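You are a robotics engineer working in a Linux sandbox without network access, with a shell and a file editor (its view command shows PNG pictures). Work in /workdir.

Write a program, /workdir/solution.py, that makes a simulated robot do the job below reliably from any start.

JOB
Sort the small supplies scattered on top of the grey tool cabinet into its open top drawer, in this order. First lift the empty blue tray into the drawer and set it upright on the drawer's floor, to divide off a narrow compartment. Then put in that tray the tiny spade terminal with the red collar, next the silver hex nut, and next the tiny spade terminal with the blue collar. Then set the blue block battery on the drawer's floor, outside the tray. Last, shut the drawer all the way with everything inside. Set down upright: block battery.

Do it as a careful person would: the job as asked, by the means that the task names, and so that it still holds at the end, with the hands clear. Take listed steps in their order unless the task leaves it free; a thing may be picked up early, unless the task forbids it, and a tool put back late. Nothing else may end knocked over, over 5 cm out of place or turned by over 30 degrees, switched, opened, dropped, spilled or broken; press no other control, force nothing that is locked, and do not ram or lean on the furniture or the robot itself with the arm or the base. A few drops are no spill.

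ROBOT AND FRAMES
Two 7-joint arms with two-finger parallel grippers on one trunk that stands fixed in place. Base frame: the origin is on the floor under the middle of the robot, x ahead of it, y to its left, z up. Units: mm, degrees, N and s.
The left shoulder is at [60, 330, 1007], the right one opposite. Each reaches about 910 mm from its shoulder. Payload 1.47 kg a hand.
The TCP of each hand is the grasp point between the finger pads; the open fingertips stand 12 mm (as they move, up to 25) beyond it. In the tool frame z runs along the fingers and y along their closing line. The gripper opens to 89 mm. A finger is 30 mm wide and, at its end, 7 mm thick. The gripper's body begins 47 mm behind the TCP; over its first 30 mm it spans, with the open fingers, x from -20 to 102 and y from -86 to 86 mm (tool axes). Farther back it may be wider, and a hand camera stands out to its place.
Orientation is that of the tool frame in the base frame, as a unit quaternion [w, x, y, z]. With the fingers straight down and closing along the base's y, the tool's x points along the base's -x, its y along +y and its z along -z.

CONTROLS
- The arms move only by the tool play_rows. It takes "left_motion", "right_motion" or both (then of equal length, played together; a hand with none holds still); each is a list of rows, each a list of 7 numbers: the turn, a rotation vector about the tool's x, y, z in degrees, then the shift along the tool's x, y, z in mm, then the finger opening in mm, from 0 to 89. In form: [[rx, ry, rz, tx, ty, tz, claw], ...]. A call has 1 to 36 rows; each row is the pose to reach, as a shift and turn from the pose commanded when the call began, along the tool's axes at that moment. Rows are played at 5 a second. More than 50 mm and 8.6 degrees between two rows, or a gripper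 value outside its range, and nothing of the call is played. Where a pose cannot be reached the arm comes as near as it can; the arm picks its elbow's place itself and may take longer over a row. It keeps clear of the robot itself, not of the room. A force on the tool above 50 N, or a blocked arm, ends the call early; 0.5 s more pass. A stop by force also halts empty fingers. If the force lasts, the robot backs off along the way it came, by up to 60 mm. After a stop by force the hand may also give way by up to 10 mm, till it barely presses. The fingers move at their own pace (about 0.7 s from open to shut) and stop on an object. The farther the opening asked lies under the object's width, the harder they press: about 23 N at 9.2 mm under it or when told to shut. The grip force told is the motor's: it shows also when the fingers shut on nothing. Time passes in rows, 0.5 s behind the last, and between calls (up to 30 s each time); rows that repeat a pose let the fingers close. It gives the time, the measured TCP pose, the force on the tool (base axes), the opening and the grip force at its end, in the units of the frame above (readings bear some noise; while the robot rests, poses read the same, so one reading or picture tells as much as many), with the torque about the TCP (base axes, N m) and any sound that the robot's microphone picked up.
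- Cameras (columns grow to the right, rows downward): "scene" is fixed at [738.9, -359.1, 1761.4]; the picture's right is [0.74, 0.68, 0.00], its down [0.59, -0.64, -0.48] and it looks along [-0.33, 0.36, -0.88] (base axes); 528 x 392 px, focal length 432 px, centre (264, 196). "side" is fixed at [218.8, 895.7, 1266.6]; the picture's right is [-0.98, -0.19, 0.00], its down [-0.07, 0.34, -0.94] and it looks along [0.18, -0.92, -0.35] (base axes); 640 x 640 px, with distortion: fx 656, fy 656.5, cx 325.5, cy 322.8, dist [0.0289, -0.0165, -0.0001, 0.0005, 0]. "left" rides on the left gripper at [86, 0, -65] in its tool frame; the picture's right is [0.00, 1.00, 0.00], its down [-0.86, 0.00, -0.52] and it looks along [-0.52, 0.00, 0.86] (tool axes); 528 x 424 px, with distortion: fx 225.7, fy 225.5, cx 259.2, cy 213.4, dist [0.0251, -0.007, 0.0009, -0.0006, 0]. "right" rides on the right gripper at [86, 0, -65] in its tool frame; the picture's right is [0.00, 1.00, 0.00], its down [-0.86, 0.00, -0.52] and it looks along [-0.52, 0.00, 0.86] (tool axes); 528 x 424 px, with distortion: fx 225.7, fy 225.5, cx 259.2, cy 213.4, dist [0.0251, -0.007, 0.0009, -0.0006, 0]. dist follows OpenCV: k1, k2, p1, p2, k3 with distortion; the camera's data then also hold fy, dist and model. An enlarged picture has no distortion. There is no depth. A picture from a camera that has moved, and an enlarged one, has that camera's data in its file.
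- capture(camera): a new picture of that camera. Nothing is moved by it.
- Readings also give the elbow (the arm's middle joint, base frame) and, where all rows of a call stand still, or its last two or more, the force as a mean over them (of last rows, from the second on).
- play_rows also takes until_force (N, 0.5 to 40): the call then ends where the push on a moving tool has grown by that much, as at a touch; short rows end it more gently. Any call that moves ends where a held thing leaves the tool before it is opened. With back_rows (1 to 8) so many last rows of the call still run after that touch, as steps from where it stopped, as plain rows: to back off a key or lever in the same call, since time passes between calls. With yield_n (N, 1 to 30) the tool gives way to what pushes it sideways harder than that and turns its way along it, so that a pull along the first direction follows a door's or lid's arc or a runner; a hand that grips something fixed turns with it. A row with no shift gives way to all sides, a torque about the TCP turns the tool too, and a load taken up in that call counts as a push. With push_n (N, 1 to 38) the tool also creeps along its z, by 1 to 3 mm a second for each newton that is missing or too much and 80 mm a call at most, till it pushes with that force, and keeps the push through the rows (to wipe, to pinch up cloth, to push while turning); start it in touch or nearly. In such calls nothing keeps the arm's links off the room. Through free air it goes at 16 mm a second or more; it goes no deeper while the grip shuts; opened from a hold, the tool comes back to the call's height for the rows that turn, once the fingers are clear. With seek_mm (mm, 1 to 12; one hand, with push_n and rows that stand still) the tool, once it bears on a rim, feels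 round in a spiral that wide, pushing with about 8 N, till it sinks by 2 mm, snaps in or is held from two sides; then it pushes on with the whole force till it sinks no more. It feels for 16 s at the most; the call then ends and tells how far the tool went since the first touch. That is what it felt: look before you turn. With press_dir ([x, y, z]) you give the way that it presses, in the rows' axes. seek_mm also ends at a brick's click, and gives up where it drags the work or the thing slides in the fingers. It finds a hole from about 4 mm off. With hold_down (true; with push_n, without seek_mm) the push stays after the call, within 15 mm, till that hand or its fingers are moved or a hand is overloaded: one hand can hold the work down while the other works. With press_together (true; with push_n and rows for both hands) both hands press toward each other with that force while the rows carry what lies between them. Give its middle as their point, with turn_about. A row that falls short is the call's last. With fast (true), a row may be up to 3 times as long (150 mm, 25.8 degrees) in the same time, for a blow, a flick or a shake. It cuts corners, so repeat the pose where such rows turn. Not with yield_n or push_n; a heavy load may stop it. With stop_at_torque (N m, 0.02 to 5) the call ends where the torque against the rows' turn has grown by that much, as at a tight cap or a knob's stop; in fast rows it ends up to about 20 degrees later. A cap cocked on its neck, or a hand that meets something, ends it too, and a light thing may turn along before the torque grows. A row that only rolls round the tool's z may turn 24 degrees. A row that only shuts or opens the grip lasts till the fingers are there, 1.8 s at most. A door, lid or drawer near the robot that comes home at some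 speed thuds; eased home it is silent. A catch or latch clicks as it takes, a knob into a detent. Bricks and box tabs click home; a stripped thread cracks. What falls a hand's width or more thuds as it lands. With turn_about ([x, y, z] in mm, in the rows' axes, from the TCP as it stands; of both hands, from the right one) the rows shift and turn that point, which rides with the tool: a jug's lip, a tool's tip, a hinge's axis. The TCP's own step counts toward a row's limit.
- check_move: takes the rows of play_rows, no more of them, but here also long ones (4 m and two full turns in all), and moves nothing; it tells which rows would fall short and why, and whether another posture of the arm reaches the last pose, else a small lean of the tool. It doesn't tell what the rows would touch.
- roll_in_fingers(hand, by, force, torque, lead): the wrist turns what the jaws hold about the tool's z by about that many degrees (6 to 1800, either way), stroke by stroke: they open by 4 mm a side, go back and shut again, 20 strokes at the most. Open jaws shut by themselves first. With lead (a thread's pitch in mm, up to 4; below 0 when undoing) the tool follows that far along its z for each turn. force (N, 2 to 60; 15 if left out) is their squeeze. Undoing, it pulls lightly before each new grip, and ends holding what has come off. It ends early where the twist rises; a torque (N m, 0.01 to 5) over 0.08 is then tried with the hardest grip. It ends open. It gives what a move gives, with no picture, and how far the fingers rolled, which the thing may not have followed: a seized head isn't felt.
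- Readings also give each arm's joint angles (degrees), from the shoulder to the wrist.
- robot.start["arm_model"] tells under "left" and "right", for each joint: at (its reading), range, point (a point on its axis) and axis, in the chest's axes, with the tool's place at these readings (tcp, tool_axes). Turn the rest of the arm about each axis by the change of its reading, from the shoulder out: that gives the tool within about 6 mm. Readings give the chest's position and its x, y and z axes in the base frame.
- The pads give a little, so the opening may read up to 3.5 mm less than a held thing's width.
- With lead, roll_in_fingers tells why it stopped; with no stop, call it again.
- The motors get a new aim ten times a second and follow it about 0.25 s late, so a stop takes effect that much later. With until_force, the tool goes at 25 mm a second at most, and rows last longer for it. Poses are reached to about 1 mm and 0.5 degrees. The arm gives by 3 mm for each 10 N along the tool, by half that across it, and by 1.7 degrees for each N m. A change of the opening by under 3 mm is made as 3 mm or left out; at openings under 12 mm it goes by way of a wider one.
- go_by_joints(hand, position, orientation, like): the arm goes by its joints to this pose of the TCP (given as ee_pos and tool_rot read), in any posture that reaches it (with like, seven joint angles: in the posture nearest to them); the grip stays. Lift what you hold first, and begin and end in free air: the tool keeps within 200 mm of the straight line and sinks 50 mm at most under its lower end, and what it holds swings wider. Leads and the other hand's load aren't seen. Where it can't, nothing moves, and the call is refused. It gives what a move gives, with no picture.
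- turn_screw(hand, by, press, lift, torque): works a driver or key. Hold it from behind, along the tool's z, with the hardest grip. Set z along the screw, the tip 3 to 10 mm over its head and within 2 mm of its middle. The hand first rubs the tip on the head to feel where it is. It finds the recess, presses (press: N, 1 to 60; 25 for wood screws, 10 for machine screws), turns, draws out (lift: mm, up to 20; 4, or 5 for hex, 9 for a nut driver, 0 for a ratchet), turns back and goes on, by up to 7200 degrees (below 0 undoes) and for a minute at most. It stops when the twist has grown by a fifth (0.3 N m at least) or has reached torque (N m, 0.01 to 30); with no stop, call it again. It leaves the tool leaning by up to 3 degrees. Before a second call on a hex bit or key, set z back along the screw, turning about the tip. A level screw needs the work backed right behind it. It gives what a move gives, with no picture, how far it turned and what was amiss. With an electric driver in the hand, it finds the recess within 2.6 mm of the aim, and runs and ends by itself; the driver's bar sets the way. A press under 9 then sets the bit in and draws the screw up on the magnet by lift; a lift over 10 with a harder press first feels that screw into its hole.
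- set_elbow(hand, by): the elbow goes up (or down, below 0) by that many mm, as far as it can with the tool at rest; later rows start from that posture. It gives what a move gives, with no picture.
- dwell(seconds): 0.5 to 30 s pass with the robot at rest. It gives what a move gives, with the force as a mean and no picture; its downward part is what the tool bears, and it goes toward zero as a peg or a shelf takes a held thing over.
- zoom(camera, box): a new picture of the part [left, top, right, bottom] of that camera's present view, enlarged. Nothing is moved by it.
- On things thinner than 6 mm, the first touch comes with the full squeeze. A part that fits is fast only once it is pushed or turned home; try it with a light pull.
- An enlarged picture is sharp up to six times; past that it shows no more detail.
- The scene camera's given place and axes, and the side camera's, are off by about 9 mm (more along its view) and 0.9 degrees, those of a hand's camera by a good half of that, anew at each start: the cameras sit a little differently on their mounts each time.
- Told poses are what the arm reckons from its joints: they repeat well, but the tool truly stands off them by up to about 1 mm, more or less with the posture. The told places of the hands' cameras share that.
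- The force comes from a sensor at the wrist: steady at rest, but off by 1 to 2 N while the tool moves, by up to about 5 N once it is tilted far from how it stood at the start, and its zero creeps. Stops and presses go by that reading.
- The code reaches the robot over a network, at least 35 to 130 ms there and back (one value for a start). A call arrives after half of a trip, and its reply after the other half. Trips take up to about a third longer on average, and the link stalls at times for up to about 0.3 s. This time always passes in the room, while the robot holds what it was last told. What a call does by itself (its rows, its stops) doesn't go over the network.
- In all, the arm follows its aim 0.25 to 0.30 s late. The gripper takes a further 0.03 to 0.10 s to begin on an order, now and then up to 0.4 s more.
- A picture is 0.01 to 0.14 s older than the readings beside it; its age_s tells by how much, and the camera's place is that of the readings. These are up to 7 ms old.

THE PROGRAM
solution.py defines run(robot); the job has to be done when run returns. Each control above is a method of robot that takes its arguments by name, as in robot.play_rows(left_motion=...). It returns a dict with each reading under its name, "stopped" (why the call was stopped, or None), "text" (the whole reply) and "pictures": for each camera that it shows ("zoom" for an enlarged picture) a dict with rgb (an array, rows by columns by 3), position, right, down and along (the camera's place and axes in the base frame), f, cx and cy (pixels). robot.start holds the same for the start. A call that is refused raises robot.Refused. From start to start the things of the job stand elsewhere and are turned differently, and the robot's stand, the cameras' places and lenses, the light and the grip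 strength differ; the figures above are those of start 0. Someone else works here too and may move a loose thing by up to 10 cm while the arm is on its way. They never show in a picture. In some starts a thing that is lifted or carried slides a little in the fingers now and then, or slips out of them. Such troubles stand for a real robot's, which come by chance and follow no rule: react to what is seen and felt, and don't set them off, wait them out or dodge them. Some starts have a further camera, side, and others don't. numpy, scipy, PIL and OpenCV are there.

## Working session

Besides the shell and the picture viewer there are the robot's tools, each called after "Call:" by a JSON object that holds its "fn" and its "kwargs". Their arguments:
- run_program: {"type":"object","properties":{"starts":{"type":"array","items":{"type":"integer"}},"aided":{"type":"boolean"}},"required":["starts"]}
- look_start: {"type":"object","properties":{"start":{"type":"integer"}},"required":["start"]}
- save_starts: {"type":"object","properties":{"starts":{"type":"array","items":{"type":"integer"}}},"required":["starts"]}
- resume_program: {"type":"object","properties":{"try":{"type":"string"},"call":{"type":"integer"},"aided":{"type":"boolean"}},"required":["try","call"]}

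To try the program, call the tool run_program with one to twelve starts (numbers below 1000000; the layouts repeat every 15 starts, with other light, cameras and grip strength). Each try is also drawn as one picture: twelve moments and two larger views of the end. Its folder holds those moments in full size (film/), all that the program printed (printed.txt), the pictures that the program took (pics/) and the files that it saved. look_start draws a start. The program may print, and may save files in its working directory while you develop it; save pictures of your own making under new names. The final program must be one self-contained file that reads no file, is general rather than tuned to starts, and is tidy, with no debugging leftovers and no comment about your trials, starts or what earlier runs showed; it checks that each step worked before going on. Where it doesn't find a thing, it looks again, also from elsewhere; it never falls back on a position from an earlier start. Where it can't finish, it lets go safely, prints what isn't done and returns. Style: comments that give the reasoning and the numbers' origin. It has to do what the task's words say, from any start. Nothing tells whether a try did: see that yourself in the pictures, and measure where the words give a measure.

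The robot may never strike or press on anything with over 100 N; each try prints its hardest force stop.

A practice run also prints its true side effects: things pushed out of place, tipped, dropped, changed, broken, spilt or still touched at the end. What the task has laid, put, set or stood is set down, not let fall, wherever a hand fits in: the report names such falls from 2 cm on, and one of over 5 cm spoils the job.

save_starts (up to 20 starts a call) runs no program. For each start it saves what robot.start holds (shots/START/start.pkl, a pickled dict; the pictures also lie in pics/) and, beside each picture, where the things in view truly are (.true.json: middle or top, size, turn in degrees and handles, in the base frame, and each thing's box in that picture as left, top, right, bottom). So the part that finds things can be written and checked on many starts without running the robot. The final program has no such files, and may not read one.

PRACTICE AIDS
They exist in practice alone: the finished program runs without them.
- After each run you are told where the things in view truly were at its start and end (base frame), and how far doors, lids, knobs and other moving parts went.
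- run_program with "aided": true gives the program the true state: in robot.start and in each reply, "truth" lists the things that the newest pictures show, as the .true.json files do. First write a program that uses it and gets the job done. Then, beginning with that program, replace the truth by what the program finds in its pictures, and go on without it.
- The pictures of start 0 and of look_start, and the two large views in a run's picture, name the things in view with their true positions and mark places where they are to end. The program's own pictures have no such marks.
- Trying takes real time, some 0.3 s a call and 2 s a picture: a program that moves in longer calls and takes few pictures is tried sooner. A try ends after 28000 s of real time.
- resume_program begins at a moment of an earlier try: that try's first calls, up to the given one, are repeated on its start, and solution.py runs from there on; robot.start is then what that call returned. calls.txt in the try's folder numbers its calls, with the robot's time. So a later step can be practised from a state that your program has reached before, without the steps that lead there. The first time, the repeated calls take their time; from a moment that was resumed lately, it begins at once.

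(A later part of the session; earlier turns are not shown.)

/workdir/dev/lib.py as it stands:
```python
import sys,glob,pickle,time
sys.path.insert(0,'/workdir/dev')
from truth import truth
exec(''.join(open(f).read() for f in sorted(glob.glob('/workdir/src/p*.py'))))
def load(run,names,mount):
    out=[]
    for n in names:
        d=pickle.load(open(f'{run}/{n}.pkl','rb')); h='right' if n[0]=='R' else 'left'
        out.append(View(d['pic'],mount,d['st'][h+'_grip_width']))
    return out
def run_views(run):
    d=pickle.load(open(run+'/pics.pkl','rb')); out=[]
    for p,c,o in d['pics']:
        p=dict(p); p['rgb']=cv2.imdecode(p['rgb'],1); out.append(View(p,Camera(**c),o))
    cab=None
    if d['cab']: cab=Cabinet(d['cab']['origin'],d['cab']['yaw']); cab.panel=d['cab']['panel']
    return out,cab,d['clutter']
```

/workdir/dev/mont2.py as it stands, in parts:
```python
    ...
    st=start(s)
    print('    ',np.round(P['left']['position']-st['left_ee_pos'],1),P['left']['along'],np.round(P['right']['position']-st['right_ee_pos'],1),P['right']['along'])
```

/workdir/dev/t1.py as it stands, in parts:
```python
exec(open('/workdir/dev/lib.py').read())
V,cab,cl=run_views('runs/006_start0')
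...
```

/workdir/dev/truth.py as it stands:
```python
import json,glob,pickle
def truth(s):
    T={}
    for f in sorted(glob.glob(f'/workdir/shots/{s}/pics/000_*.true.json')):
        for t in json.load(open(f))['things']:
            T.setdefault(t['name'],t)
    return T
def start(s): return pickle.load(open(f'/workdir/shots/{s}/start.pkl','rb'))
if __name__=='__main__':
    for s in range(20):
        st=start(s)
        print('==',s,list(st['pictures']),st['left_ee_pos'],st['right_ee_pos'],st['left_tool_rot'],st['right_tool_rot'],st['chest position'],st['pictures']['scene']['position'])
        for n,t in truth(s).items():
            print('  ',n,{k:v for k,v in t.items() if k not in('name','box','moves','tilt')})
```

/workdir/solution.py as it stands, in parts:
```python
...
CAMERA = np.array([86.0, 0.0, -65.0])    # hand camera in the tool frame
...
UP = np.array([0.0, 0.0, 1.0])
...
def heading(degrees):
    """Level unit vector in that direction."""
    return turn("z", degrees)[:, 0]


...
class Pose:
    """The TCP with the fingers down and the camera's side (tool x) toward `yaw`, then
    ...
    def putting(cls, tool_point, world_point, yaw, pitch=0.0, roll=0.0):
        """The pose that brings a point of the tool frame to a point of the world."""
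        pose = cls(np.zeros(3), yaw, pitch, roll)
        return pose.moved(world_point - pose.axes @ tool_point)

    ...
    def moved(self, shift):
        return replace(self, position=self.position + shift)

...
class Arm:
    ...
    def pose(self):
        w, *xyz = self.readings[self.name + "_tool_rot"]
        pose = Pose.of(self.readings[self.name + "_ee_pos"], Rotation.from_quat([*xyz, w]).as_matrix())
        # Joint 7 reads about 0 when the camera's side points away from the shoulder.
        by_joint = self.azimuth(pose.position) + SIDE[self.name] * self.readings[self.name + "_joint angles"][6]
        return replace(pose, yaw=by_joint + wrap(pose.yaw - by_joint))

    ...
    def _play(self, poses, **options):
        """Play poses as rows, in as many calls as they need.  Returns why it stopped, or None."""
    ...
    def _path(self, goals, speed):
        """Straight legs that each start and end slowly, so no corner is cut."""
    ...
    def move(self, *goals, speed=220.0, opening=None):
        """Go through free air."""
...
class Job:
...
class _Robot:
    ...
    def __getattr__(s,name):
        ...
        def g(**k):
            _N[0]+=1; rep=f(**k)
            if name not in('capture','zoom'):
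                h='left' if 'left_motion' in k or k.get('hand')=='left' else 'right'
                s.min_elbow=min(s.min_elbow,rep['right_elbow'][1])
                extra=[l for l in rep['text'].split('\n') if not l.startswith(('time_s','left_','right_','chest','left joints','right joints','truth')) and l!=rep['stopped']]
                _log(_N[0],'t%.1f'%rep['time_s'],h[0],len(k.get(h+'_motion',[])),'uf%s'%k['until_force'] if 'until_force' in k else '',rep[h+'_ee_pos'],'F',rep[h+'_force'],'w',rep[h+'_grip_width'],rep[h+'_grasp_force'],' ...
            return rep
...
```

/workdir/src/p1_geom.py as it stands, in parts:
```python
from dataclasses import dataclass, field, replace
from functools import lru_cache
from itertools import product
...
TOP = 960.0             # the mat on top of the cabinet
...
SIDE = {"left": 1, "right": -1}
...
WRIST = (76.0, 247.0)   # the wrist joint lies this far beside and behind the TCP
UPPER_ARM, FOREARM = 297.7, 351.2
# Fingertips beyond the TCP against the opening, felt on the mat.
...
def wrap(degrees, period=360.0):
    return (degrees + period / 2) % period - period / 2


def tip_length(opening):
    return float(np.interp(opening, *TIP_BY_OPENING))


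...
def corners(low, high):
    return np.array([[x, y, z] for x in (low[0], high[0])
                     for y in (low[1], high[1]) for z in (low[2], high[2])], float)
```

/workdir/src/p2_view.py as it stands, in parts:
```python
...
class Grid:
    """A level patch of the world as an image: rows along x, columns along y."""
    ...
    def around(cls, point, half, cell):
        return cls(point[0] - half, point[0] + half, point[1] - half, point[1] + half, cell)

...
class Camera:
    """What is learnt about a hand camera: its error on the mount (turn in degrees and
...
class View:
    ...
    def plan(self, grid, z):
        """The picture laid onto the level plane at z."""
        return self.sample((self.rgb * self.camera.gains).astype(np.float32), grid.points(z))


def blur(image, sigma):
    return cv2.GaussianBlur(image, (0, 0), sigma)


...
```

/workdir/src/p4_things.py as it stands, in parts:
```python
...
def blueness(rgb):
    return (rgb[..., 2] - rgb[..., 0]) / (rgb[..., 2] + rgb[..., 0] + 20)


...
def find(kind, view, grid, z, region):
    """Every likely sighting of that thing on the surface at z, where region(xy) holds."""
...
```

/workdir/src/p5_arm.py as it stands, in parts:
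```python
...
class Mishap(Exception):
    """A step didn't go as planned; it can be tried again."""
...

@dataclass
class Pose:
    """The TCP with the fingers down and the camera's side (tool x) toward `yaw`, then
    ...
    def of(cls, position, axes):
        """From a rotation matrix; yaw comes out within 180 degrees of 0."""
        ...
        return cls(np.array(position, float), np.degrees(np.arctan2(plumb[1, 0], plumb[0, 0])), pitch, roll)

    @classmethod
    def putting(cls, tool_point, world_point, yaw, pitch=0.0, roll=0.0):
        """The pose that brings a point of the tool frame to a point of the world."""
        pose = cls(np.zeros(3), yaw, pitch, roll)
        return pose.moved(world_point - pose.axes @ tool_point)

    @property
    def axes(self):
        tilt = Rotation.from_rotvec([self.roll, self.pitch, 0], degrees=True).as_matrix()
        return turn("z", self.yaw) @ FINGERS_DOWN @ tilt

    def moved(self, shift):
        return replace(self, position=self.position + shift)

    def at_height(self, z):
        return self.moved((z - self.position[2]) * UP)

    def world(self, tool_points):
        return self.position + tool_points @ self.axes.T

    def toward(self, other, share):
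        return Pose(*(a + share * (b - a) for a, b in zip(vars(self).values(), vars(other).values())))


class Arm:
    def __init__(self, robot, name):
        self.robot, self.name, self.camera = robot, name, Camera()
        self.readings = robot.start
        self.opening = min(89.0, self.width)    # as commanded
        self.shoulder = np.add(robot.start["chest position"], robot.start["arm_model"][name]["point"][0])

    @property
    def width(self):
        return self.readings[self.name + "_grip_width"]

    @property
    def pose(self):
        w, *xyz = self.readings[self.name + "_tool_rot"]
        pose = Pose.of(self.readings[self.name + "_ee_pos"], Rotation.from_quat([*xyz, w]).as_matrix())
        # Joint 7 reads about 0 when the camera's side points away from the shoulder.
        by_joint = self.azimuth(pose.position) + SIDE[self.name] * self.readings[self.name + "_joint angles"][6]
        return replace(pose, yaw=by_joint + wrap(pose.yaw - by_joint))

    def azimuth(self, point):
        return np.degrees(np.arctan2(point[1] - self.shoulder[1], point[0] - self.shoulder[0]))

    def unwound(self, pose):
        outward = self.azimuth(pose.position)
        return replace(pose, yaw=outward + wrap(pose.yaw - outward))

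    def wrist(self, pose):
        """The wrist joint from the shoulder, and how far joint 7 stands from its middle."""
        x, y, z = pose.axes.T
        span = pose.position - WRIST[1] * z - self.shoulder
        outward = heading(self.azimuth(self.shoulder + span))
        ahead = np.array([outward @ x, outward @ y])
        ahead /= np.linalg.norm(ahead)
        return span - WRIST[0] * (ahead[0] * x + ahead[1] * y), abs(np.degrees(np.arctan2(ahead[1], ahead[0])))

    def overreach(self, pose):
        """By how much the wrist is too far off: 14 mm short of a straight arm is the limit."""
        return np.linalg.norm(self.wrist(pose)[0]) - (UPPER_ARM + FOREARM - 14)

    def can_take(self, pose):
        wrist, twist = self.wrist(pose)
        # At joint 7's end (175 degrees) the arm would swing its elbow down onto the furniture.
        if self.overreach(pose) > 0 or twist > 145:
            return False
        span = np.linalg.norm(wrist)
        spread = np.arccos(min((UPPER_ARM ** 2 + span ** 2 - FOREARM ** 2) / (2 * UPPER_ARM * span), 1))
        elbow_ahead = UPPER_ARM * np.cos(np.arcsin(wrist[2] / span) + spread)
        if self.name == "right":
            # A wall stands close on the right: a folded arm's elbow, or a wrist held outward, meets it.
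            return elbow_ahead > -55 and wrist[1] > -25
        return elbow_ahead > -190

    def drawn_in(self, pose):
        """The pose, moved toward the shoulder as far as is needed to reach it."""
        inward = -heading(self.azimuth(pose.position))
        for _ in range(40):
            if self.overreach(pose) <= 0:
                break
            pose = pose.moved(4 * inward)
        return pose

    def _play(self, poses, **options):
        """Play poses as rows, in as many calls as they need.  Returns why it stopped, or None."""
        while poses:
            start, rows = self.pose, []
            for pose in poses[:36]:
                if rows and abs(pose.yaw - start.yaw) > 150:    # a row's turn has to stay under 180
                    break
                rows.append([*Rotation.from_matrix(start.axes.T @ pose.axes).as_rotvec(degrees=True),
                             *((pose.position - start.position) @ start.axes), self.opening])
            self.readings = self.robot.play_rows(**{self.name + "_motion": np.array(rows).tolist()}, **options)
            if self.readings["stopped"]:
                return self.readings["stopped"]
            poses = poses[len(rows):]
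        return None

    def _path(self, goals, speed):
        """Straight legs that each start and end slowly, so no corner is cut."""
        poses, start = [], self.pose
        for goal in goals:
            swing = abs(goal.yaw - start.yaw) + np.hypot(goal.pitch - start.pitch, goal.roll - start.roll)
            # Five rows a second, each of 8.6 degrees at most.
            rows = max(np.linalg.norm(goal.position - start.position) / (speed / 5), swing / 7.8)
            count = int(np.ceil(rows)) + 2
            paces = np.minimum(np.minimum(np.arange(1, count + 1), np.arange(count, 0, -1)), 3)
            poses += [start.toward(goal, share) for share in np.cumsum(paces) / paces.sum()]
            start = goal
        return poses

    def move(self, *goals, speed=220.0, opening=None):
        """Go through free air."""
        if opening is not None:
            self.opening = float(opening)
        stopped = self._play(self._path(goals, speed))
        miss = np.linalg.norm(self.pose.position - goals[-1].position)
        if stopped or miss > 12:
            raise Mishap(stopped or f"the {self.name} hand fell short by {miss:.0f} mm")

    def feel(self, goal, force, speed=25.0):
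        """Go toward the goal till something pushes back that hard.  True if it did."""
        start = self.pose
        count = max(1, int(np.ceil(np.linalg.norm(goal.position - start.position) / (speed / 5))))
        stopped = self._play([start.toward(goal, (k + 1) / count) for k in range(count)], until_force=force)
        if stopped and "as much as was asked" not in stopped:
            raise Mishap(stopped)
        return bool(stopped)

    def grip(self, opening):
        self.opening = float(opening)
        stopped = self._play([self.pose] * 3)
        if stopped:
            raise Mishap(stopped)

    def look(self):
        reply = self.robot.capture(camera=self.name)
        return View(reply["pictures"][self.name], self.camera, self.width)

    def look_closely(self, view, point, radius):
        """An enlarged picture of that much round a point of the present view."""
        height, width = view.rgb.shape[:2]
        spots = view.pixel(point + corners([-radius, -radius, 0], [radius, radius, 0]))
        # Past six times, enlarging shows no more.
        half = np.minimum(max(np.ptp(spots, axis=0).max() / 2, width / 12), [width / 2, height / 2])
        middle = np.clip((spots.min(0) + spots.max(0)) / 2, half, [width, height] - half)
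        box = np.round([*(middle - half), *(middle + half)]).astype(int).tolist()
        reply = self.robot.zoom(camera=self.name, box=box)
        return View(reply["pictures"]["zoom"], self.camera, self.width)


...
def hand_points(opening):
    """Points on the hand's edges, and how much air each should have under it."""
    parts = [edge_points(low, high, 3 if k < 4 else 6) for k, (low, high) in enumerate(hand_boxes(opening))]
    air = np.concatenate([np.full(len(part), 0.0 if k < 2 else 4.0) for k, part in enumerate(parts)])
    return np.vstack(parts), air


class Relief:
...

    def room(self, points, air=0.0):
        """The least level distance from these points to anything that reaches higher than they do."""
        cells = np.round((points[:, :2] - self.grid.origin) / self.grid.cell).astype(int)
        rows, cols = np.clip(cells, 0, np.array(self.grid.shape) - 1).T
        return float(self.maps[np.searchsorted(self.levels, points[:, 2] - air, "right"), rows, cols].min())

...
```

View /workdir/runs/007_start20/film.png

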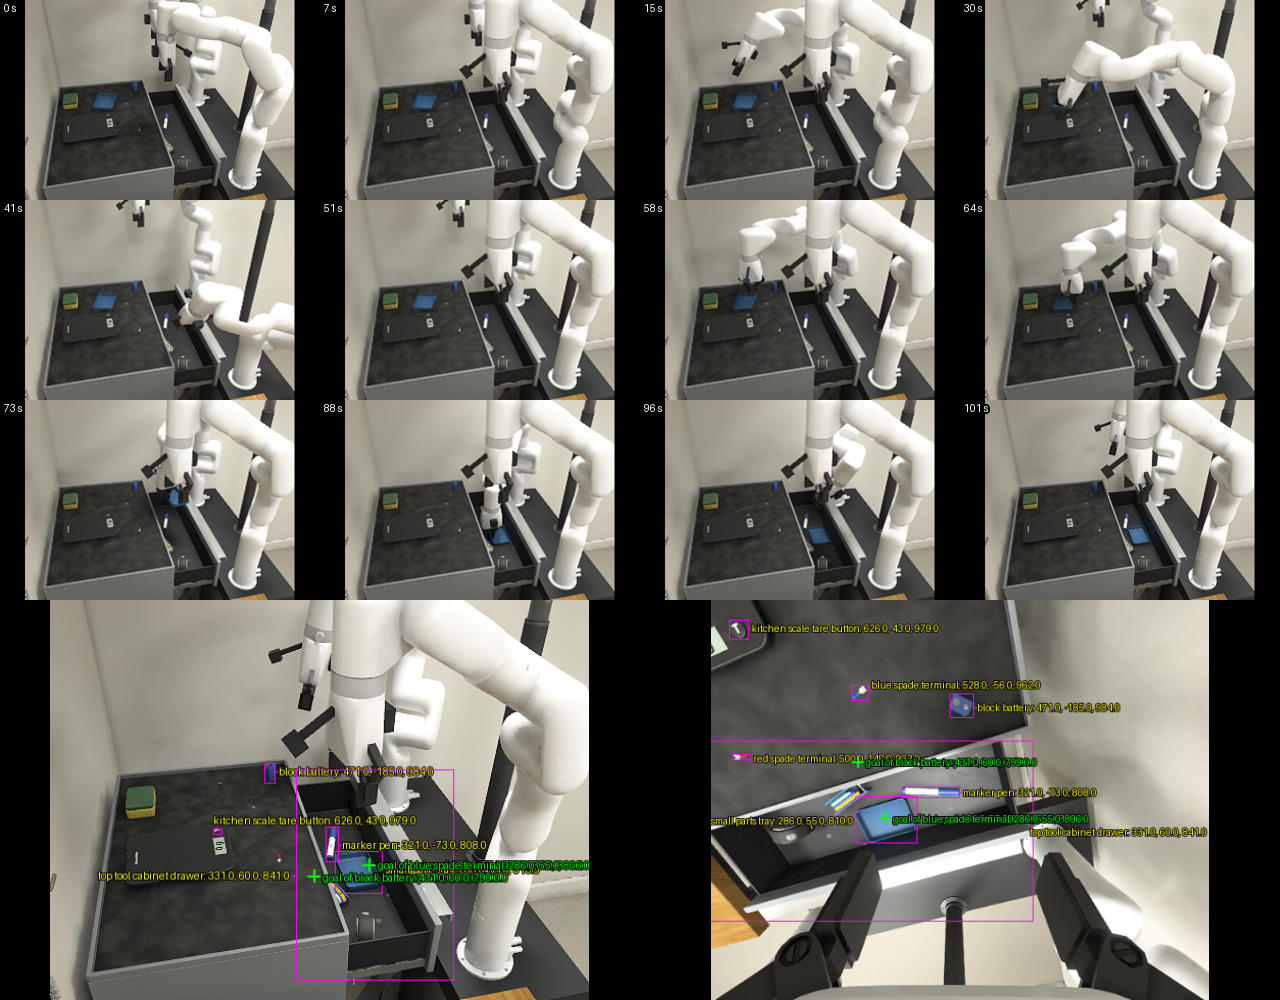

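```bash
cd /workdir && cat > dev/x_elbow.py <<'EOF'

def run(robot):
    job=Job(robot); L=job.arms['left']; R=job.arms['right']
    f=open('log.txt','w')
    def show(tag,arm=R):
        r=arm.readings; print(tag,r['time_s'],r[arm.name+'_ee_pos'],r[arm.name+'_joint angles'],r[arm.name+'_elbow'],file=f,flush=True)
    job.park(L); show('L park',L); show('start')
    job.park(R); show('park')
    q=list(R.readings['right_joint angles'])
    for k in range(3):
        R._play([R.pose]*15); show('still')
    A=Pose(np.array([330.,54,1100]),-90)
    R.move(Pose(np.array([500.,-100,1150]),-40)); show('via')
    R.move(A); show('A')
    R._play([R.pose]*15); show('still')
    B=Pose.putting(CAMERA,np.array([312.,53,1200]),-62,31)
    R.move(B); show('B')
    park=Pose(R.shoulder + 370 * heading(6) + 290 * UP, 6)
    for p in R._path([park],220):
        R._play([p]); show(' step')
        if R.readings['right_elbow'][1]<-395: break
    R._play([R.pose]*15); show('still')
    R.move(park); show('park')
    # a swivelled posture
    r=R.readings; q=np.array(r['right_joint angles']); like=q+[60,10,-60,0,0,0,0]
    R.readings=robot.go_by_joints(hand='right',position=r['right_ee_pos'],orientation=r['right_tool_rot'],like=like.tolist()); show('gbj'); print(R.readings['text'][:600],file=f)
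    for k in range(2):
        R._play([R.pose]*15); show('still')
    R.move(R.pose.moved([50,0,0])); show('moved')
    R.move(R.pose.moved([-50,0,0])); show('moved')
    R.move(Pose(np.array([500.,-100,1150]),-40)); show('via')
    R.move(A); show('A')
    R.move(Pose(np.array([500.,-100,1150]),-40)); show('via')
    R.move(park); show('park')
    r=robot.check_move(right_motion=[[0,0,0,0,50,0,80]]); print(r,file=f)
EOF
cat src/p*.py dev/x_elbow.py > solution.py
```

```text
(no output)
```

Call:
{"fn": "run_program", "kwargs": {"starts": [19], "aided": true}}

```text
start 19: the program ran to its end; ended at 73 s after 38 calls; force stops 0; side effects: none; picture: runs/008_start19/film.png
truly, at the start (base frame, mm): small parts tray middle [587.0, 6.0, 971.0], turned 9.0 degrees; top tool cabinet drawer inside top [431.0, 10.0, 799.0], turned -90.0 degrees; red spade terminal middle [515.0, 289.0, 962.0], turned 17.0 degrees; hex nut middle [456.0, -9.0, 962.0], turned -123.0 degrees; blue spade terminal middle [569.0, -99.0, 962.0], turned 10.0 degrees; block battery middle [699.0, -106.0, 984.0], turned 41.0 degrees; top tool cabinet drawer middle [331.0, 10.0, 841.0], slid to 200.0 (shut 0.0, open 375.0); kitchen scale tare button middle [578.0, 152.0, 979.0], slid to -0.0 (shut 0.0, open 2.0); marker pen middle [321.0, -123.0, 808.0], turned -109.0 degrees
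truly, at the end (base frame, mm): small parts tray middle [587.0, 6.0, 971.0], turned 9.0 degrees; top tool cabinet drawer inside top [431.0, 10.0, 799.0], turned -90.0 degrees; red spade terminal middle [515.0, 289.0, 962.0], turned 17.0 degrees; hex nut middle [456.0, -9.0, 962.0], turned -123.0 degrees; blue spade terminal middle [569.0, -99.0, 962.0], turned 10.0 degrees; block battery middle [699.0, -106.0, 984.0], turned 41.0 degrees; top tool cabinet drawer middle [331.0, 10.0, 841.0], slid to 200.0 (shut 0.0, open 375.0); alcohol bottle cap middle [600.0, 510.0, 968.0], turned -110.0 degrees; kitchen scale tare button middle [578.0, 152.0, 979.0], slid to -0.0 (shut 0.0, open 2.0); alcohol bottle middle [600.0, 510.0, 916.0], turned -110.0 degrees; kitchen scale middle [662.0, 210.0, 969.0], turned -88.0 degrees
truly, parts that move: top tool cabinet drawer slides from 0 (shut) to 375 (open) mm: 200 at the start, 200 to 200 on the way, 200 at the end; kitchen scale tare button slides from 0 (shut) to 2 (open) mm: -0 at the start, -0 to -0 on the way, -0 at the end
```

```bash
cd /workdir && cat runs/008_start19/log.txt | cut -c1-900
```

```text
L park 6.6 [423.6, 394.1, 1297.8] [3.6, -2.9, -12.5, 62.1, -0.9, 120.6, 0.8] [97.0, 339.0, 1302.0]
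start 0.0 [357.4, -159.3, 1233.1] [72.1, -20.9, -29.0, 89.3, -10.6, 108.8, -138.7] [65.0, -395.9, 1296.8]
park 12.8 [427.7, -291.4, 1297.6] [36.2, -3.0, -28.1, 61.7, -1.5, 120.8, 1.4] [100.0, -332.0, 1302.0]
still 16.4 [427.7, -291.1, 1297.3] [36.2, -3.0, -28.1, 61.8, -1.6, 120.8, 1.3] [100.0, -332.0, 1302.0]
still 20.1 [427.7, -291.1, 1297.3] [36.2, -3.0, -28.1, 61.8, -1.6, 120.8, 1.3] [100.0, -332.0, 1302.0]
still 23.6 [427.7, -291.1, 1297.3] [36.2, -3.0, -28.1, 61.8, -1.6, 120.8, 1.3] [100.0, -332.0, 1302.0]
via 25.8 [500.6, -100.1, 1149.1] [42.2, 6.8, -16.3, 78.9, 1.9, 94.5, 66.3] [132.9, -283.9, 1291.9]
A 28.2 [329.2, 54.0, 1100.1] [56.0, -1.3, -1.0, 96.5, -0.2, 85.0, 145.2] [85.9, -292.0, 1300.9]
still 31.8 [329.7, 53.7, 1100.1] [56.0, -1.3, -1.0, 96.5, -0.1, 85.0, 145.0] [85.9, -292.0, 1300.9]
B 34.4 [293.8, 88.3, 1100.6] [67.7, 18.6, 6.8, 72.6, -24.6, 110.6, 132.4] [107.8, -195.0, 1268.1]
 step 35.2 [296.4, 78.7, 1104.2] [66.8, 15.7, 6.9, 76.2, -24.5, 108.8, 130.2] [104.9, -208.9, 1275.0]
 step 36.2 [304.8, 59.3, 1116.7] [64.8, 9.9, 6.7, 81.8, -24.2, 105.5, 125.6] [97.9, -234.9, 1286.9]
 step 37.1 [314.6, 29.3, 1130.9] [62.2, 2.2, 5.8, 89.0, -23.2, 101.4, 117.6] [85.1, -270.9, 1298.0]
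 step 37.9 [324.8, 2.1, 1145.5] [60.1, -3.8, 4.2, 93.6, -22.0, 98.7, 108.8] [72.9, -300.1, 1303.1]
 step 39.0 [335.2, -29.4, 1161.4] [58.3, -10.5, 1.7, 98.3, -20.7, 95.7, 99.8] [57.9, -330.9, 1305.2]
 step 39.8 [345.1, -57.6, 1174.9] [57.1, -14.5, -0.9, 99.9, -19.6, 95.2, 90.4] [47.9, -349.1, 1304.1]
 step 40.7 [356.2, -86.9, 1192.9] [56.0, -18.1, -4.5, 100.2, -17.8, 95.1, 80.2] [40.0, -367.0, 1302.1]
 step 41.5 [365.3, -116.1, 1205.9] [57.6, -20.6, -9.7, 99.7, -17.3, 96.2, 71.5] [38.0, -381.0, 1299.1]
 step 42.3 [376.7, -145.6, 1220.8] [57.0, -21.4, -13.8, 97.0, -15.8, 98.4, 60.7] [38.0, -387.1, 1298.1]
 step 43.1 [386.1, -173.6, 1236.8] [56.4, -21.4, -17.7, 93.3, -14.2, 101.1, 51.3] [40.0, -389.0, 1298.0]
 step 43.9 [397.0, -204.1, 1251.5] [56.0, -19.8, -22.3, 88.1, -12.9, 104.8, 40.1] [47.0, -386.3, 1299.0]
 step 44.7 [407.4, -233.0, 1267.6] [55.5, -16.9, -27.4, 81.4, -10.8, 109.1, 29.6] [56.7, -376.9, 1300.9]
 step 45.5 [418.4, -261.6, 1281.5] [54.6, -11.4, -33.9, 72.7, -7.8, 114.5, 16.9] [75.1, -358.9, 1303.0]
 step 46.3 [424.1, -281.6, 1292.8] [52.9, -6.3, -39.1, 65.3, -4.7, 118.9, 7.5] [91.0, -344.1, 1303.1]
 step 47.1 [428.5, -291.8, 1296.5] [51.4, -3.6, -41.7, 62.0, -2.8, 120.6, 2.4] [100.0, -335.9, 1301.9]
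still 50.7 [428.4, -292.0, 1296.5] [51.4, -3.6, -41.7, 62.0, -2.9, 120.6, 2.4] [100.0, -335.9, 1301.9]
park 51.9 [427.5, -290.8, 1296.4] [51.6, -3.9, -41.5, 62.2, -3.1, 120.6, 2.2] [99.0, -335.9, 1302.0]
gbj 54.1 [427.3, -290.7, 1296.5] [112.6, 7.7, -116.9, 62.1, 7.6, 121.0, -7.2] [97.0, -298.1, 1301.0]
time_s: 54.1
left_ee_pos: [423.8, 394.1, 1297.5]
left_tool_rot: [-0.002, 0.996, 0.088, 0.002]
left_force: [0.0, -0.2, 0.2]
left_moment: [0.03, -0.01, 0.0]
left_grip_width: 88.9
left_grasp_force: 0.0
left_joint angles: [3.6, -2.9, -12.5, 62.1, -0.9, 120.6, 0.7]
left_elbow: [97.0, 339.0, 1302.0]
right_ee_pos: [427.3, -290.7, 1296.5]
right_tool_rot: [0.003, 0.998, 0.058, 0.001]
right_force: [-0.7, 0.2, 0.0]
right_moment: [-0.03, -0.12, 0.0]
right_grip_width: 88.9
right_grasp_force: 0.1
right_joint angles: [112.6, 7.7, -116.9, 62.1, 7.6, 121.0, -7.2]
right_elbow: [97.0, -298.1, 1301.0]
chest posit
still 57.7 [427.4, -290.6, 1296.3] [112.5, 7.6, -116.7, 62.1, 7.6, 121.0, -7.1] [97.0, -298.1, 1301.0]
still 61.3 [427.4, -290.6, 1296.3] [112.5, 7.6, -116.7, 62.1, 7.6, 121.0, -7.1] [97.0, -298.1, 1301.0]
moved 62.7 [478.2, -291.5, 1296.1] [141.2, -19.2, -107.0, 44.6, -23.4, 127.0, 12.1] [178.0, -359.9, 1278.9]
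moved 64.2 [427.5, -291.4, 1296.0] [104.0, 10.9, -113.7, 62.3, 11.7, 121.3, -10.4] [97.9, -285.0, 1299.1]
via 66.4 [499.9, -99.9, 1150.1] [89.6, 35.1, -95.8, 76.0, 36.1, 105.1, 43.1] [113.1, -165.8, 1250.0]
A 68.8 [330.7, 54.1, 1100.0] [122.7, 55.9, -115.1, 92.5, 52.4, 108.5, 106.1] [-25.0, -110.9, 1189.9]
via 71.2 [500.8, -98.5, 1149.8] [90.4, 33.7, -94.8, 76.6, 34.9, 103.7, 43.8] [111.1, -171.1, 1253.1]
park 73.4 [429.0, -292.2, 1297.5] [102.4, 9.8, -110.8, 61.2, 10.5, 121.7, -9.4] [100.9, -289.2, 1299.1]
{'stopped': None, 'text': 'every row is in reach', 'every row is in reach': '', 'truth': [{'name': 'small parts tray', 'centre': [587.0, 6.0, 971.0], 'size': [130.0, 90.0, 22.0], 'yaw': 9.0, 'tilt': 0, 'foot_top_z': [960.0, 982.0]}, {'name': 'top tool cabinet drawer inside', 'top': [431.0, 10.0, 799.0], 'size': [600.0, 402.0], 'yaw': -90.0}, {'name': 'red spade terminal', 'centre': [515.0, 289.0, 962.0], 'size': [22.0, 7.0, 5.0], 'yaw': 17.0, 'tilt': 3, 'foot_top_z': [959.0, 965.0]}, {'name': 'hex nut', 'centre': [456.0, -9.0, 962.0], 'size': [12.0, 10.0, 5.0], 'yaw': -123.0, 'tilt': 0, 'foot_top_z': [960.0, 965.0]}, {'name': 'blue spade terminal', 'centre': [569.0, -99.0, 962.0], 'size': [22.0, 7.0, 5.0], 'yaw': 10.0, 'tilt': 3, 'foot_top_z': [959.0, 965.0]}, {'name': 'block battery', 'centre': [699.0, -106.0, 984.0], 'size': [26.0, 18.0, 48.0], 'yaw': 41.0, 'tilt': 0, 'foot_top_z': [96
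```

```bash
cd /workdir && cat > dev/t_ik.py <<'EOF'
exec(open('/workdir/dev/lib.py').read())
from truth import start
st=start(19); m=st['arm_model']['right']; chest=np.array(st['chest position'])
print({k:v for k,v in m.items() if k not in('at','range','point','axis')})
at,P,A=[np.array(m[k],float) for k in('at','point','axis')]; A/=np.linalg.norm(A,axis=1)[:,None]
def fk(q):
    R=np.eye(3); t=np.zeros(3); pts=[];ax=[]
    for k in range(7):
        pts.append(R@P[k]+t); ax.append(R@A[k])
        Q=Rotation.from_rotvec(A[k]*(q[k]-at[k]),degrees=True).as_matrix()
        t=t+R@(P[k]-Q@P[k]); R=R@Q
    return np.array(pts)+chest,np.array(ax),R@m['tcp']+t+chest,R@np.array(m['tool_axes']).T
def sim(q,poses,w=np.ones(7)):
    q=np.array(q,float)
    for p in poses:
        for _ in range(3):
            pts,ax,tcp,R=fk(q)
            J=np.vstack([np.cross(ax,tcp-pts).T/300,ax.T])*w
            e=np.r_[(p.position-tcp)/300,Rotation.from_matrix(p.axes@R.T).as_rotvec()]
            q+=w*np.degrees(np.linalg.pinv(J)@e)
    return q
def path(q,goal,yaw0):
    pts,ax,tcp,R=fk(q); s=Pose.of(tcp,R); s.yaw=yaw0+wrap(s.yaw-yaw0)
    return [s.toward(goal,x) for x in np.linspace(0,1,30)]
sh=np.array([60,-330,1007.]); park=Pose(sh+370*heading(6)+290*UP,6); via=Pose(np.array([500.,-100,1150]),-40); PA=Pose(np.array([330.,54,1100]),-90); B=Pose.putting(CAMERA,np.array([312.,53,1200]),-62,31)
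Q=[[72.1,-20.9,-29.0,89.3,-10.6,108.8,-138.7],[36.2,-3.0,-28.1,61.7,-1.5,120.8,1.4],[42.2,6.8,-16.3,78.9,1.9,94.5,66.3],[56.0,-1.3,-1.0,96.5,-0.2,85.0,145.2],[67.7,18.6,6.8,72.6,-24.6,110.6,132.4],[51.4,-3.6,-41.7,62.0,-2.8,120.6,2.4]]
G=[park,via,PA,B,park]; Y=[180,6,-40,-90,-62]
np.set_printoptions(precision=1,suppress=True)
for k in range(5): print(sim(Q[k],path(Q[k],G[k],Y[k])),Q[k+1])
print(sim([112.5,7.6,-116.7,62.1,7.6,121.0,-7.1],path([112.5,7.6,-116.7,62.1,7.6,121.0,-7.1],park.moved([50,0,0]),6)),[141.2,-19.2,-107.0,44.6,-23.4,127.0,12.1])
q=[104.0,10.9,-113.7,62.3,11.7,121.3,-10.4]
print(sim(q,path(q,via,6)),[89.6,35.1,-95.8,76.0,36.1,105.1,43.1])
for s in range(15):
    T=truth(s); out=[]
    for n in ('small parts tray','red spade terminal','hex nut','blue spade terminal','block battery'):
        if n not in T: continue
        p=np.array(T[n]['centre'][:2]); dl=np.linalg.norm(p-[60,330]); dr=np.linalg.norm(p-[60,-330])
        out.append('%s(%d,%d) L%d R%d'%(n.split()[0][:3],*p,dl,dr))
    print(s,' | '.join(out))
EOF
python3 dev/t_ik.py
```

```text
{'slides': [False, False, False, False, False, False, False], 'tcp': [357.4, -159.3, 226.0], 'tool_axes': [[-1.0, 0.0017, -0.0012], [0.0017, 1.0, -0.0001], [0.0012, -0.0001, -1.0]]}
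[ 40.6  -3.1 -32.1  61.8  -1.9 120.8   1.6] [36.2, -3.0, -28.1, 61.7, -1.5, 120.8, 1.4]
[ 43.9   6.8 -18.1  78.9   2.1  94.6  66.1] [42.2, 6.8, -16.3, 78.9, 1.9, 94.5, 66.3]
[ 57.3  -1.4  -2.4  96.7  -0.1  84.7 144.9] [56.0, -1.3, -1.0, 96.5, -0.2, 85.0, 145.2]
[ 68.2  18.7   6.3  72.6 -24.4 110.7 132.3] [67.7, 18.6, 6.8, 72.6, -24.6, 110.6, 132.4]
[ 54.6  -3.7 -44.5  61.8  -3.  120.8   2.6] [51.4, -3.6, -41.7, 62.0, -2.8, 120.6, 2.4]
[ 143.7  -19.  -110.2   43.3  -22.7  127.6   12.1] [141.2, -19.2, -107.0, 44.6, -23.4, 127.0, 12.1]
[ 90.4  34.9 -96.2  76.7  36.  104.4  43.1] [89.6, 35.1, -95.8, 76.0, 36.1, 105.1, 43.1]
0 sma(645,-172) L770 R605 | red(691,-38) L730 R695 | hex(541,-165) L690 R508 | blu(566,22) L592 R616 | blo(446,-210) L663 R404
1 sma(618,32) L632 R665 | red(462,-7) L524 R515 | hex(505,-49) L584 R526 | blu(539,-14) L589 R573 | blo(449,148) L429 R616
2 sma(603,150) L572 R724 | red(501,142) L479 R645 | hex(553,16) L584 R602 | blu(461,-87) L578 R468 | blo(502,-201) L690 R460
3 sma(637,-48) L689 R642 | red(511,45) L533 R586 | hex(527,155) L498 R673 | blu(595,-146) L716 R565 | blo(468,18) L513 R536
4 sma(587,6) L618 R625 | red(515,289) L456 R768 | hex(456,-9) L521 R509 | blu(569,-99) L665 R558 | blo(699,-106) L773 R677
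5 sma(635,-85) L709 R625 | red(500,148) L476 R649 | hex(603,-194) L754 R559 | blu(528,-56) L606 R542 | blo(471,-185) L658 R435
6 sma(679,7) L698 R704 | red(653,122) L628 R745 | hex(469,342) L409 R786 | blu(481,194) L442 R672 | blo(564,-181) L717 R525
7 sma(675,-165) L789 R636 | red(527,228) L478 R727 | hex(553,160) L521 R695 | blu(682,-289) L877 R623 | blo(474,-217) L686 R429
8 sma(712,-65) L762 R703 | red(517,358) L457 R825 | hex(440,69) L461 R551 | blu(562,12) L594 R607 | blo(539,-220) L729 R491
9 sma(594,68) L594 R666 | red(444,318) L384 R753 | hex(646,168) L607 R769 | blu(539,-80) L630 R540 | blo(483,42) L511 R563
10 sma(620,-35) L668 R632 | red(447,-46) L539 R480 | hex(440,164) L414 R623 | blu(443,-86) L565 R454 | blo(711,-241) L865 R657
11 sma(543,71) L548 R627 | red(551,213) L504 R732 | hex(640,195) L595 R782 | blu(671,183) L628 R797 | blo(549,173) L513 R701
12 sma(543,-39) L607 R563 | red(590,339) L530 R853 | hex(507,-168) L669 R475 | blu(432,-150) L607 R413 | blo(683,-40) L724 R687
13 sma(608,-186) L752 R566 | red(677,-13) L705 R693 | hex(447,-76) L560 R462 | blu(526,120) L511 R647 | blo(723,-111) L796 R698
14 sma(701,-169) L812 R660 | red(639,-50) L692 R643 | hex(518,122) L503 R643 | blu(588,60) L593 R656 | blo(758,-34) L787 R758
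```

```bash
cd /workdir && cat > dev/t1.py <<'EOF'
exec(open('/workdir/dev/lib.py').read())
rows=[]
for run,n,xy in (('007_start17',16,(285,49)),('007_start18',16,(283,46)),('007_start20',16,(286,54)),('006_start0',16,(286,54))):
    V,cab,cl=run_views('runs/'+run)
    v=V[n]; grid=Grid.around(xy,115,0.5)
    rgb,seen=v.plan(grid,799); b=blueness(blur(rgb,1))
    print(v.camera.gains.round(2),[(t.xy.round(1),round(t.score,2)) for t in find('tray',v,grid,799,lambda x:True)], rgb[90:150:6,230].round().tolist(), b[90:150:6,230].round(2))
    rows.append(np.vstack([rgb[...,::-1],np.dstack([(b>0.17)*255,(b>0.08)*255,(b>0.3)*255])]))
cv2.imwrite('dev/v.png',cv2.resize(np.hstack(rows).clip(0,255).astype(np.uint8),None,fx=.75,fy=.75,interpolation=cv2.INTER_AREA))
EOF
python3 dev/t1.py
```

```text
[0.99 0.98 1.03] [] [[21.0, 28.0, 36.0], [23.0, 27.0, 37.0], [23.0, 28.0, 38.0], [22.0, 28.0, 37.0], [19.0, 25.0, 33.0], [12.0, 19.0, 26.0], [22.0, 22.0, 23.0], [41.0, 44.0, 48.0], [68.0, 94.0, 130.0], [24.0, 40.0, 67.0]] [0.19 0.18 0.18 0.19 0.2  0.22 0.02 0.08 0.29 0.4 ]
[0.98 0.95 1.08] [] [[23.0, 28.0, 38.0], [23.0, 28.0, 38.0], [23.0, 28.0, 38.0], [21.0, 25.0, 35.0], [22.0, 27.0, 37.0], [17.0, 23.0, 32.0], [11.0, 14.0, 16.0], [34.0, 36.0, 43.0], [52.0, 73.0, 105.0], [21.0, 39.0, 63.0]] [0.18 0.18 0.18 0.18 0.19 0.2  0.11 0.1  0.3  0.39]
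[0.98 0.98 1.05] [(array([285.7,  55.3]), np.float64(0.82)), (array([285.7,  55.3]), np.float64(0.78))] [[45.0, 50.0, 61.0], [43.0, 48.0, 58.0], [42.0, 47.0, 56.0], [37.0, 42.0, 54.0], [30.0, 34.0, 42.0], [58.0, 58.0, 61.0], [76.0, 75.0, 79.0], [81.0, 106.0, 142.0], [52.0, 83.0, 125.0], [46.0, 75.0, 114.0]] [0.13 0.12 0.13 0.15 0.13 0.02 0.02 0.24 0.36 0.38]
[1.02 0.98 1.  ] [(array([287.5,  53.2]), np.float64(0.68))] [[29.0, 33.0, 44.0], [29.0, 34.0, 44.0], [28.0, 33.0, 42.0], [25.0, 30.0, 40.0], [20.0, 25.0, 34.0], [16.0, 17.0, 20.0], [42.0, 41.0, 43.0], [61.0, 63.0, 70.0], [89.0, 117.0, 161.0], [28.0, 49.0, 78.0]] [0.17 0.16 0.16 0.17 0.19 0.08 0.02 0.07 0.27 0.4 ]
```

View /workdir/dev/v.png

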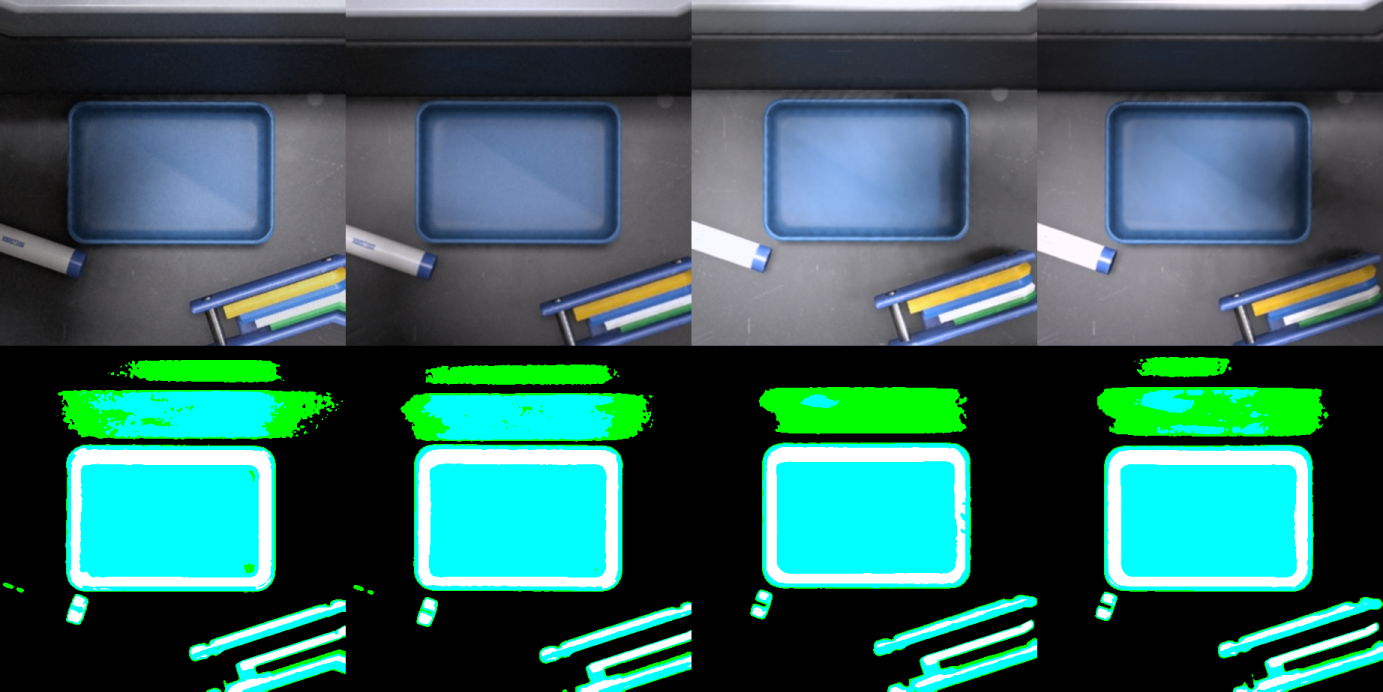

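```bash
cd /workdir && mkdir -p old && cp src/*.py old/ && python3 - <<'EOF'
p='src/p5_arm.py'; s=open(p).read()
a=s.index('class Arm:'); b=s.index('    def feel(self')
new='''class Arm:
    def __init__(self, robot, name):
        self.robot, self.name, self.camera = robot, name, Camera()
        self.readings = robot.start
        self.opening = min(89.0, self.width)    # as commanded
        self.model = {key: np.array(value, float) for key, value in robot.start["arm_model"][name].items()}
        self.chest = np.array(robot.start["chest position"]), np.transpose(robot.start["chest axes"])
        self.shoulder = self.links(self.joints)[0][0]
        # A wall stands close on the right.  Until the cabinet tells where, the elbow keeps near the shoulder.
        self.least_elbow_y = -abs(self.shoulder[1]) - 30

    @property
    def width(self):
        return self.readings[self.name + "_grip_width"]

    @property
    def joints(self):
        return np.array(self.readings[self.name + "_joint angles"], float)

    @property
    def pose(self):
        w, *xyz = self.readings[self.name + "_tool_rot"]
        pose = Pose.of(self.readings[self.name + "_ee_pos"], Rotation.from_quat([*xyz, w]).as_matrix())
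        # Joint 7 reads about 0 when the camera's side points away from the shoulder.
        by_joint = self.azimuth(pose.position) - self.joints[6]
        return replace(pose, yaw=by_joint + wrap(pose.yaw - by_joint))

    def azimuth(self, point):
        return np.degrees(np.arctan2(point[1] - self.shoulder[1], point[0] - self.shoulder[0]))

    def distance(self, point):
        return np.linalg.norm(point[:2] - self.shoulder[:2])

    def unwound(self, pose):
        outward = self.azimuth(pose.position)
        return replace(pose, yaw=outward + wrap(pose.yaw - outward))

    def wrist(self, pose):
        """The wrist joint from the shoulder, and how far joint 7 stands from its middle."""
        x, y, z = pose.axes.T
        span = pose.position - WRIST[1] * z - self.shoulder
        outward = heading(self.azimuth(self.shoulder + span))
        ahead = np.array([outward @ x, outward @ y])
        ahead /= np.linalg.norm(ahead)
        return span - WRIST[0] * (ahead[0] * x + ahead[1] * y), abs(np.degrees(np.arctan2(ahead[1], ahead[0])))

    def can_take(self, pose):
        """A quick test.  Near joint 7's end (175 degrees) the arm would swing its elbow instead."""
        span, twist = self.wrist(pose)
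        return np.linalg.norm(span) < REACH and twist < 145

    def drawn_in(self, pose):
        """The pose, moved toward the shoulder as far as is needed to reach it."""
        inward = -heading(self.azimuth(pose.position))
        for _ in range(80):
            if np.linalg.norm(self.wrist(pose)[0]) < REACH:
                break
            pose = pose.moved(2 * inward)
        return pose

    def links(self, joints):
        """For these joint angles: a point on each joint's axis, those axes, the TCP and the tool's axes."""
        model, (shift, spin), points, axes = self.model, self.chest, [], []
        turns = Rotation.from_rotvec(model["axis"] * (joints - model["at"])[:, None], degrees=True).as_matrix()
        for point, axis, joint in zip(model["point"], model["axis"], turns):
            points.append(shift + spin @ point)
            axes.append(spin @ axis)
            shift, spin = points[-1] - spin @ joint @ point, spin @ joint
        return np.array(points), np.array(axes), shift + spin @ model["tcp"], spin @ model["tool_axes"].T

    def can_go(self, *goals):
        """The thorough test.  The arm follows rows with the least joint motion, so its posture on
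        the way is known beforehand: no joint may near its end, nor the elbow the wall or the top."""
        joints, (low, high) = self.joints, self.model["range"].T
        least_y = min(self.least_elbow_y, self.links(joints)[0][3, 1] - 3)
        for pose in self._path(goals, 220.0):
            for _ in range(2):
                points, axes, tcp, tool = self.links(joints)
                miss = [*(pose.position - tcp), *Rotation.from_matrix(pose.axes @ tool.T).as_rotvec()]
                jacobian = np.vstack([np.cross(axes, tcp - points).T, axes.T])
                joints = joints + np.degrees(np.linalg.pinv(jacobian) @ miss)
            if points[3, 1] < least_y or points[3, 2] < TOP + 140 or np.any((joints < low + 8) | (joints > high - 8)):
                return False
        return True

    def _play(self, poses, **options):
        """Play poses as rows, in as many calls as they need.  Returns why it stopped, or None."""
        while poses:
            start, rows = self.pose, []
            for pose in poses[:36]:
                if rows and abs(pose.yaw - start.yaw) > 150:    # a row's turn has to stay under 180
                    break
                rows.append([*Rotation.from_matrix(start.axes.T @ pose.axes).as_rotvec(degrees=True),
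                             *((pose.position - start.position) @ start.axes), self.opening])
            self.readings = self.robot.play_rows(**{self.name + "_motion": np.array(rows).tolist()}, **options)
            if self.readings["stopped"]:
                return self.readings["stopped"]
            poses = poses[len(rows):]
        return None

    def _between(self, start, goal, share):
        """The wrist goes round the shoulder in an arc: a chord would fold the arm and push the elbow back."""
        pose = start.toward(goal, share)
        spans = [self.wrist(each)[0] * [1, 1, 0] for each in (start, goal, pose)]
        first, last, now = np.linalg.norm(spans, axis=1)
        return pose.moved(spans[2] * ((first + share * (last - first)) / now - 1))

    def _path(self, goals, speed):
        """Legs that each start and end slowly, so no corner is cut."""
        poses, start = [], self.pose
        for goal in goals:
            swing = abs(goal.yaw - start.yaw) + np.hypot(goal.pitch - start.pitch, goal.roll - start.roll)
            places = [self._between(start, goal, share).position for share in np.linspace(0, 1, 9)]
            length = 8 * np.linalg.norm(np.diff(places, axis=0), axis=1).max()
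            # Five rows a second, each of 8.6 degrees at most.
            count = int(np.ceil(max(length / (speed / 5), swing / 7.8))) + 2
            paces = np.minimum(np.minimum(np.arange(1, count + 1), np.arange(count, 0, -1)), 3)
            poses += [self._between(start, goal, share) for share in np.cumsum(paces) / paces.sum()]
            start = goal
        return poses

    def move(self, *goals, speed=220.0, opening=None):
        """Go through free air."""
        if opening is not None:
            self.opening = float(opening)
        stopped = self._play(self._path(goals, speed))
        miss = np.linalg.norm(self.pose.position - goals[-1].position)
        if stopped or miss > 12:
            raise Mishap(stopped or f"the {self.name} hand fell short by {miss:.0f} mm")

    def straighten(self):
        """Joints 1 and 3 drift against each other from move to move; undo that, in free air."""
        like = self.joints
        if abs(like[2]) > 12:
            like[0], like[2] = like[0] + like[2], 0.0
            self.readings = self.robot.go_by_joints(
                hand=self.name, position=self.readings[self.name + "_ee_pos"],
                orientation=self.readings[self.name + "_tool_rot"], like=like.tolist())

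'''
s=s[:a]+new+s[b:]
a=s.index('    def room(self')
s=s[:a]+'''    def room(self, points, air=0.0, shifts=np.zeros(2)):
        """The least level distance from these points to anything that reaches higher than
        they do; with many shifts, one such distance for each."""
        cells = np.round((points[:, :2] - self.grid.origin + shifts[..., None, :]) / self.grid.cell).astype(int)
        rows, cols = np.moveaxis(np.clip(cells, 0, np.array(self.grid.shape) - 1), -1, 0)
        return self.maps[np.searchsorted(self.levels, points[:, 2] - air, "right"), rows, cols].min(-1)

    def hand_room(self, pose, opening, shifts=np.zeros(2)):
        points, air = hand_points(round(opening))
        return self.room(pose.world(points), air, shifts)
'''
s=s.replace('''    def toward(self, other, share):''','''    def tips_at(self, z, opening):
        """Raised or lowered till the lowest corner of a fingertip is at that height."""
        side, tip = opening / 2 + 7, tip_length(opening)
        return self.moved((z - self.world(corners((-15, -side, tip), (15, side, tip)))[:, 2].min()) * UP)

    def toward(self, other, share):''')
s=s.replace('''    @property
    def axes(self):
        tilt =''','''    @cached_property
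    def axes(self):
        tilt =''').replace('''        return Pose(*(a + share * (b - a) for a, b in zip(vars(self).values(), vars(other).values())))''',
'''        return Pose(*(a + share * (b - a) for a, b in zip(astuple(self), astuple(other))))''').replace('@dataclass\nclass Pose:','@dataclass(frozen=True)\nclass Pose:')
open(p,'w').write(s)
p='src/p1_geom.py'; s=open(p).read()
s=s.replace('from dataclasses import dataclass, field, replace\nfrom functools import lru_cache','from dataclasses import astuple, dataclass, field, replace\nfrom functools import cached_property, lru_cache')
s=s.replace('UPPER_ARM, FOREARM = 297.7, 351.2','REACH = 639.0           # from shoulder to wrist: 10 mm short of a straight arm')
open(p,'w').write(s)
EOF
python3 - <<'EOF'
exec(open('/workdir/dev/lib.py').read())
from truth import start
for s in (0,3):
  st=start(s)
  for n in SIDE:
    class R: pass
    r=R(); r.start=st; a=Arm(r,n); print(n,a.shoulder,a.pose.yaw,a.azimuth(a.pose.position),a.joints, a.model['axis'][6], a.links(a.joints)[0][3], st[n+'_elbow'])
EOF
```

```text
left [  60.066  330.088 1007.   ] 180.0 -32.11678040792651 [  56.2  -15.5  -18.2   88.4   -5.   106.2 -142.8] [0.e+00 3.e-04 1.e+00] [  56.90677305  364.36789835 1302.67753152] [57.0, 363.9, 1303.0]
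right [  59.934 -329.912 1007.   ] 180.0 38.44302385060349 [  45.7  -19.6   -4.4   78.4   -1.8  121.1 -139.4] [ 3.e-04 -6.e-04 -1.e+00] [  28.55810212 -367.81368455 1300.59168106] [29.2, -368.1, 1301.1]
left [  60.   329.9 1007. ] 180.0 -26.653781723438815 [  79.1  -22.5  -32.9   81.4  -13.5  117.2 -138. ] [-5.e-04  7.e-04  1.e+00] [  74.49461803  405.36371066 1294.56238353] [75.3, 406.0, 1295.0]
right [  60.  -330.1 1007. ] 180.0 43.0568681479493 [  38.4  -14.9    3.3   81.     0.9  113.9 -137.9] [-2.e-04  0.e+00 -1.e+00] [  38.75312796 -343.04129505 1303.58338001] [38.9, -343.1, 1304.0]
```

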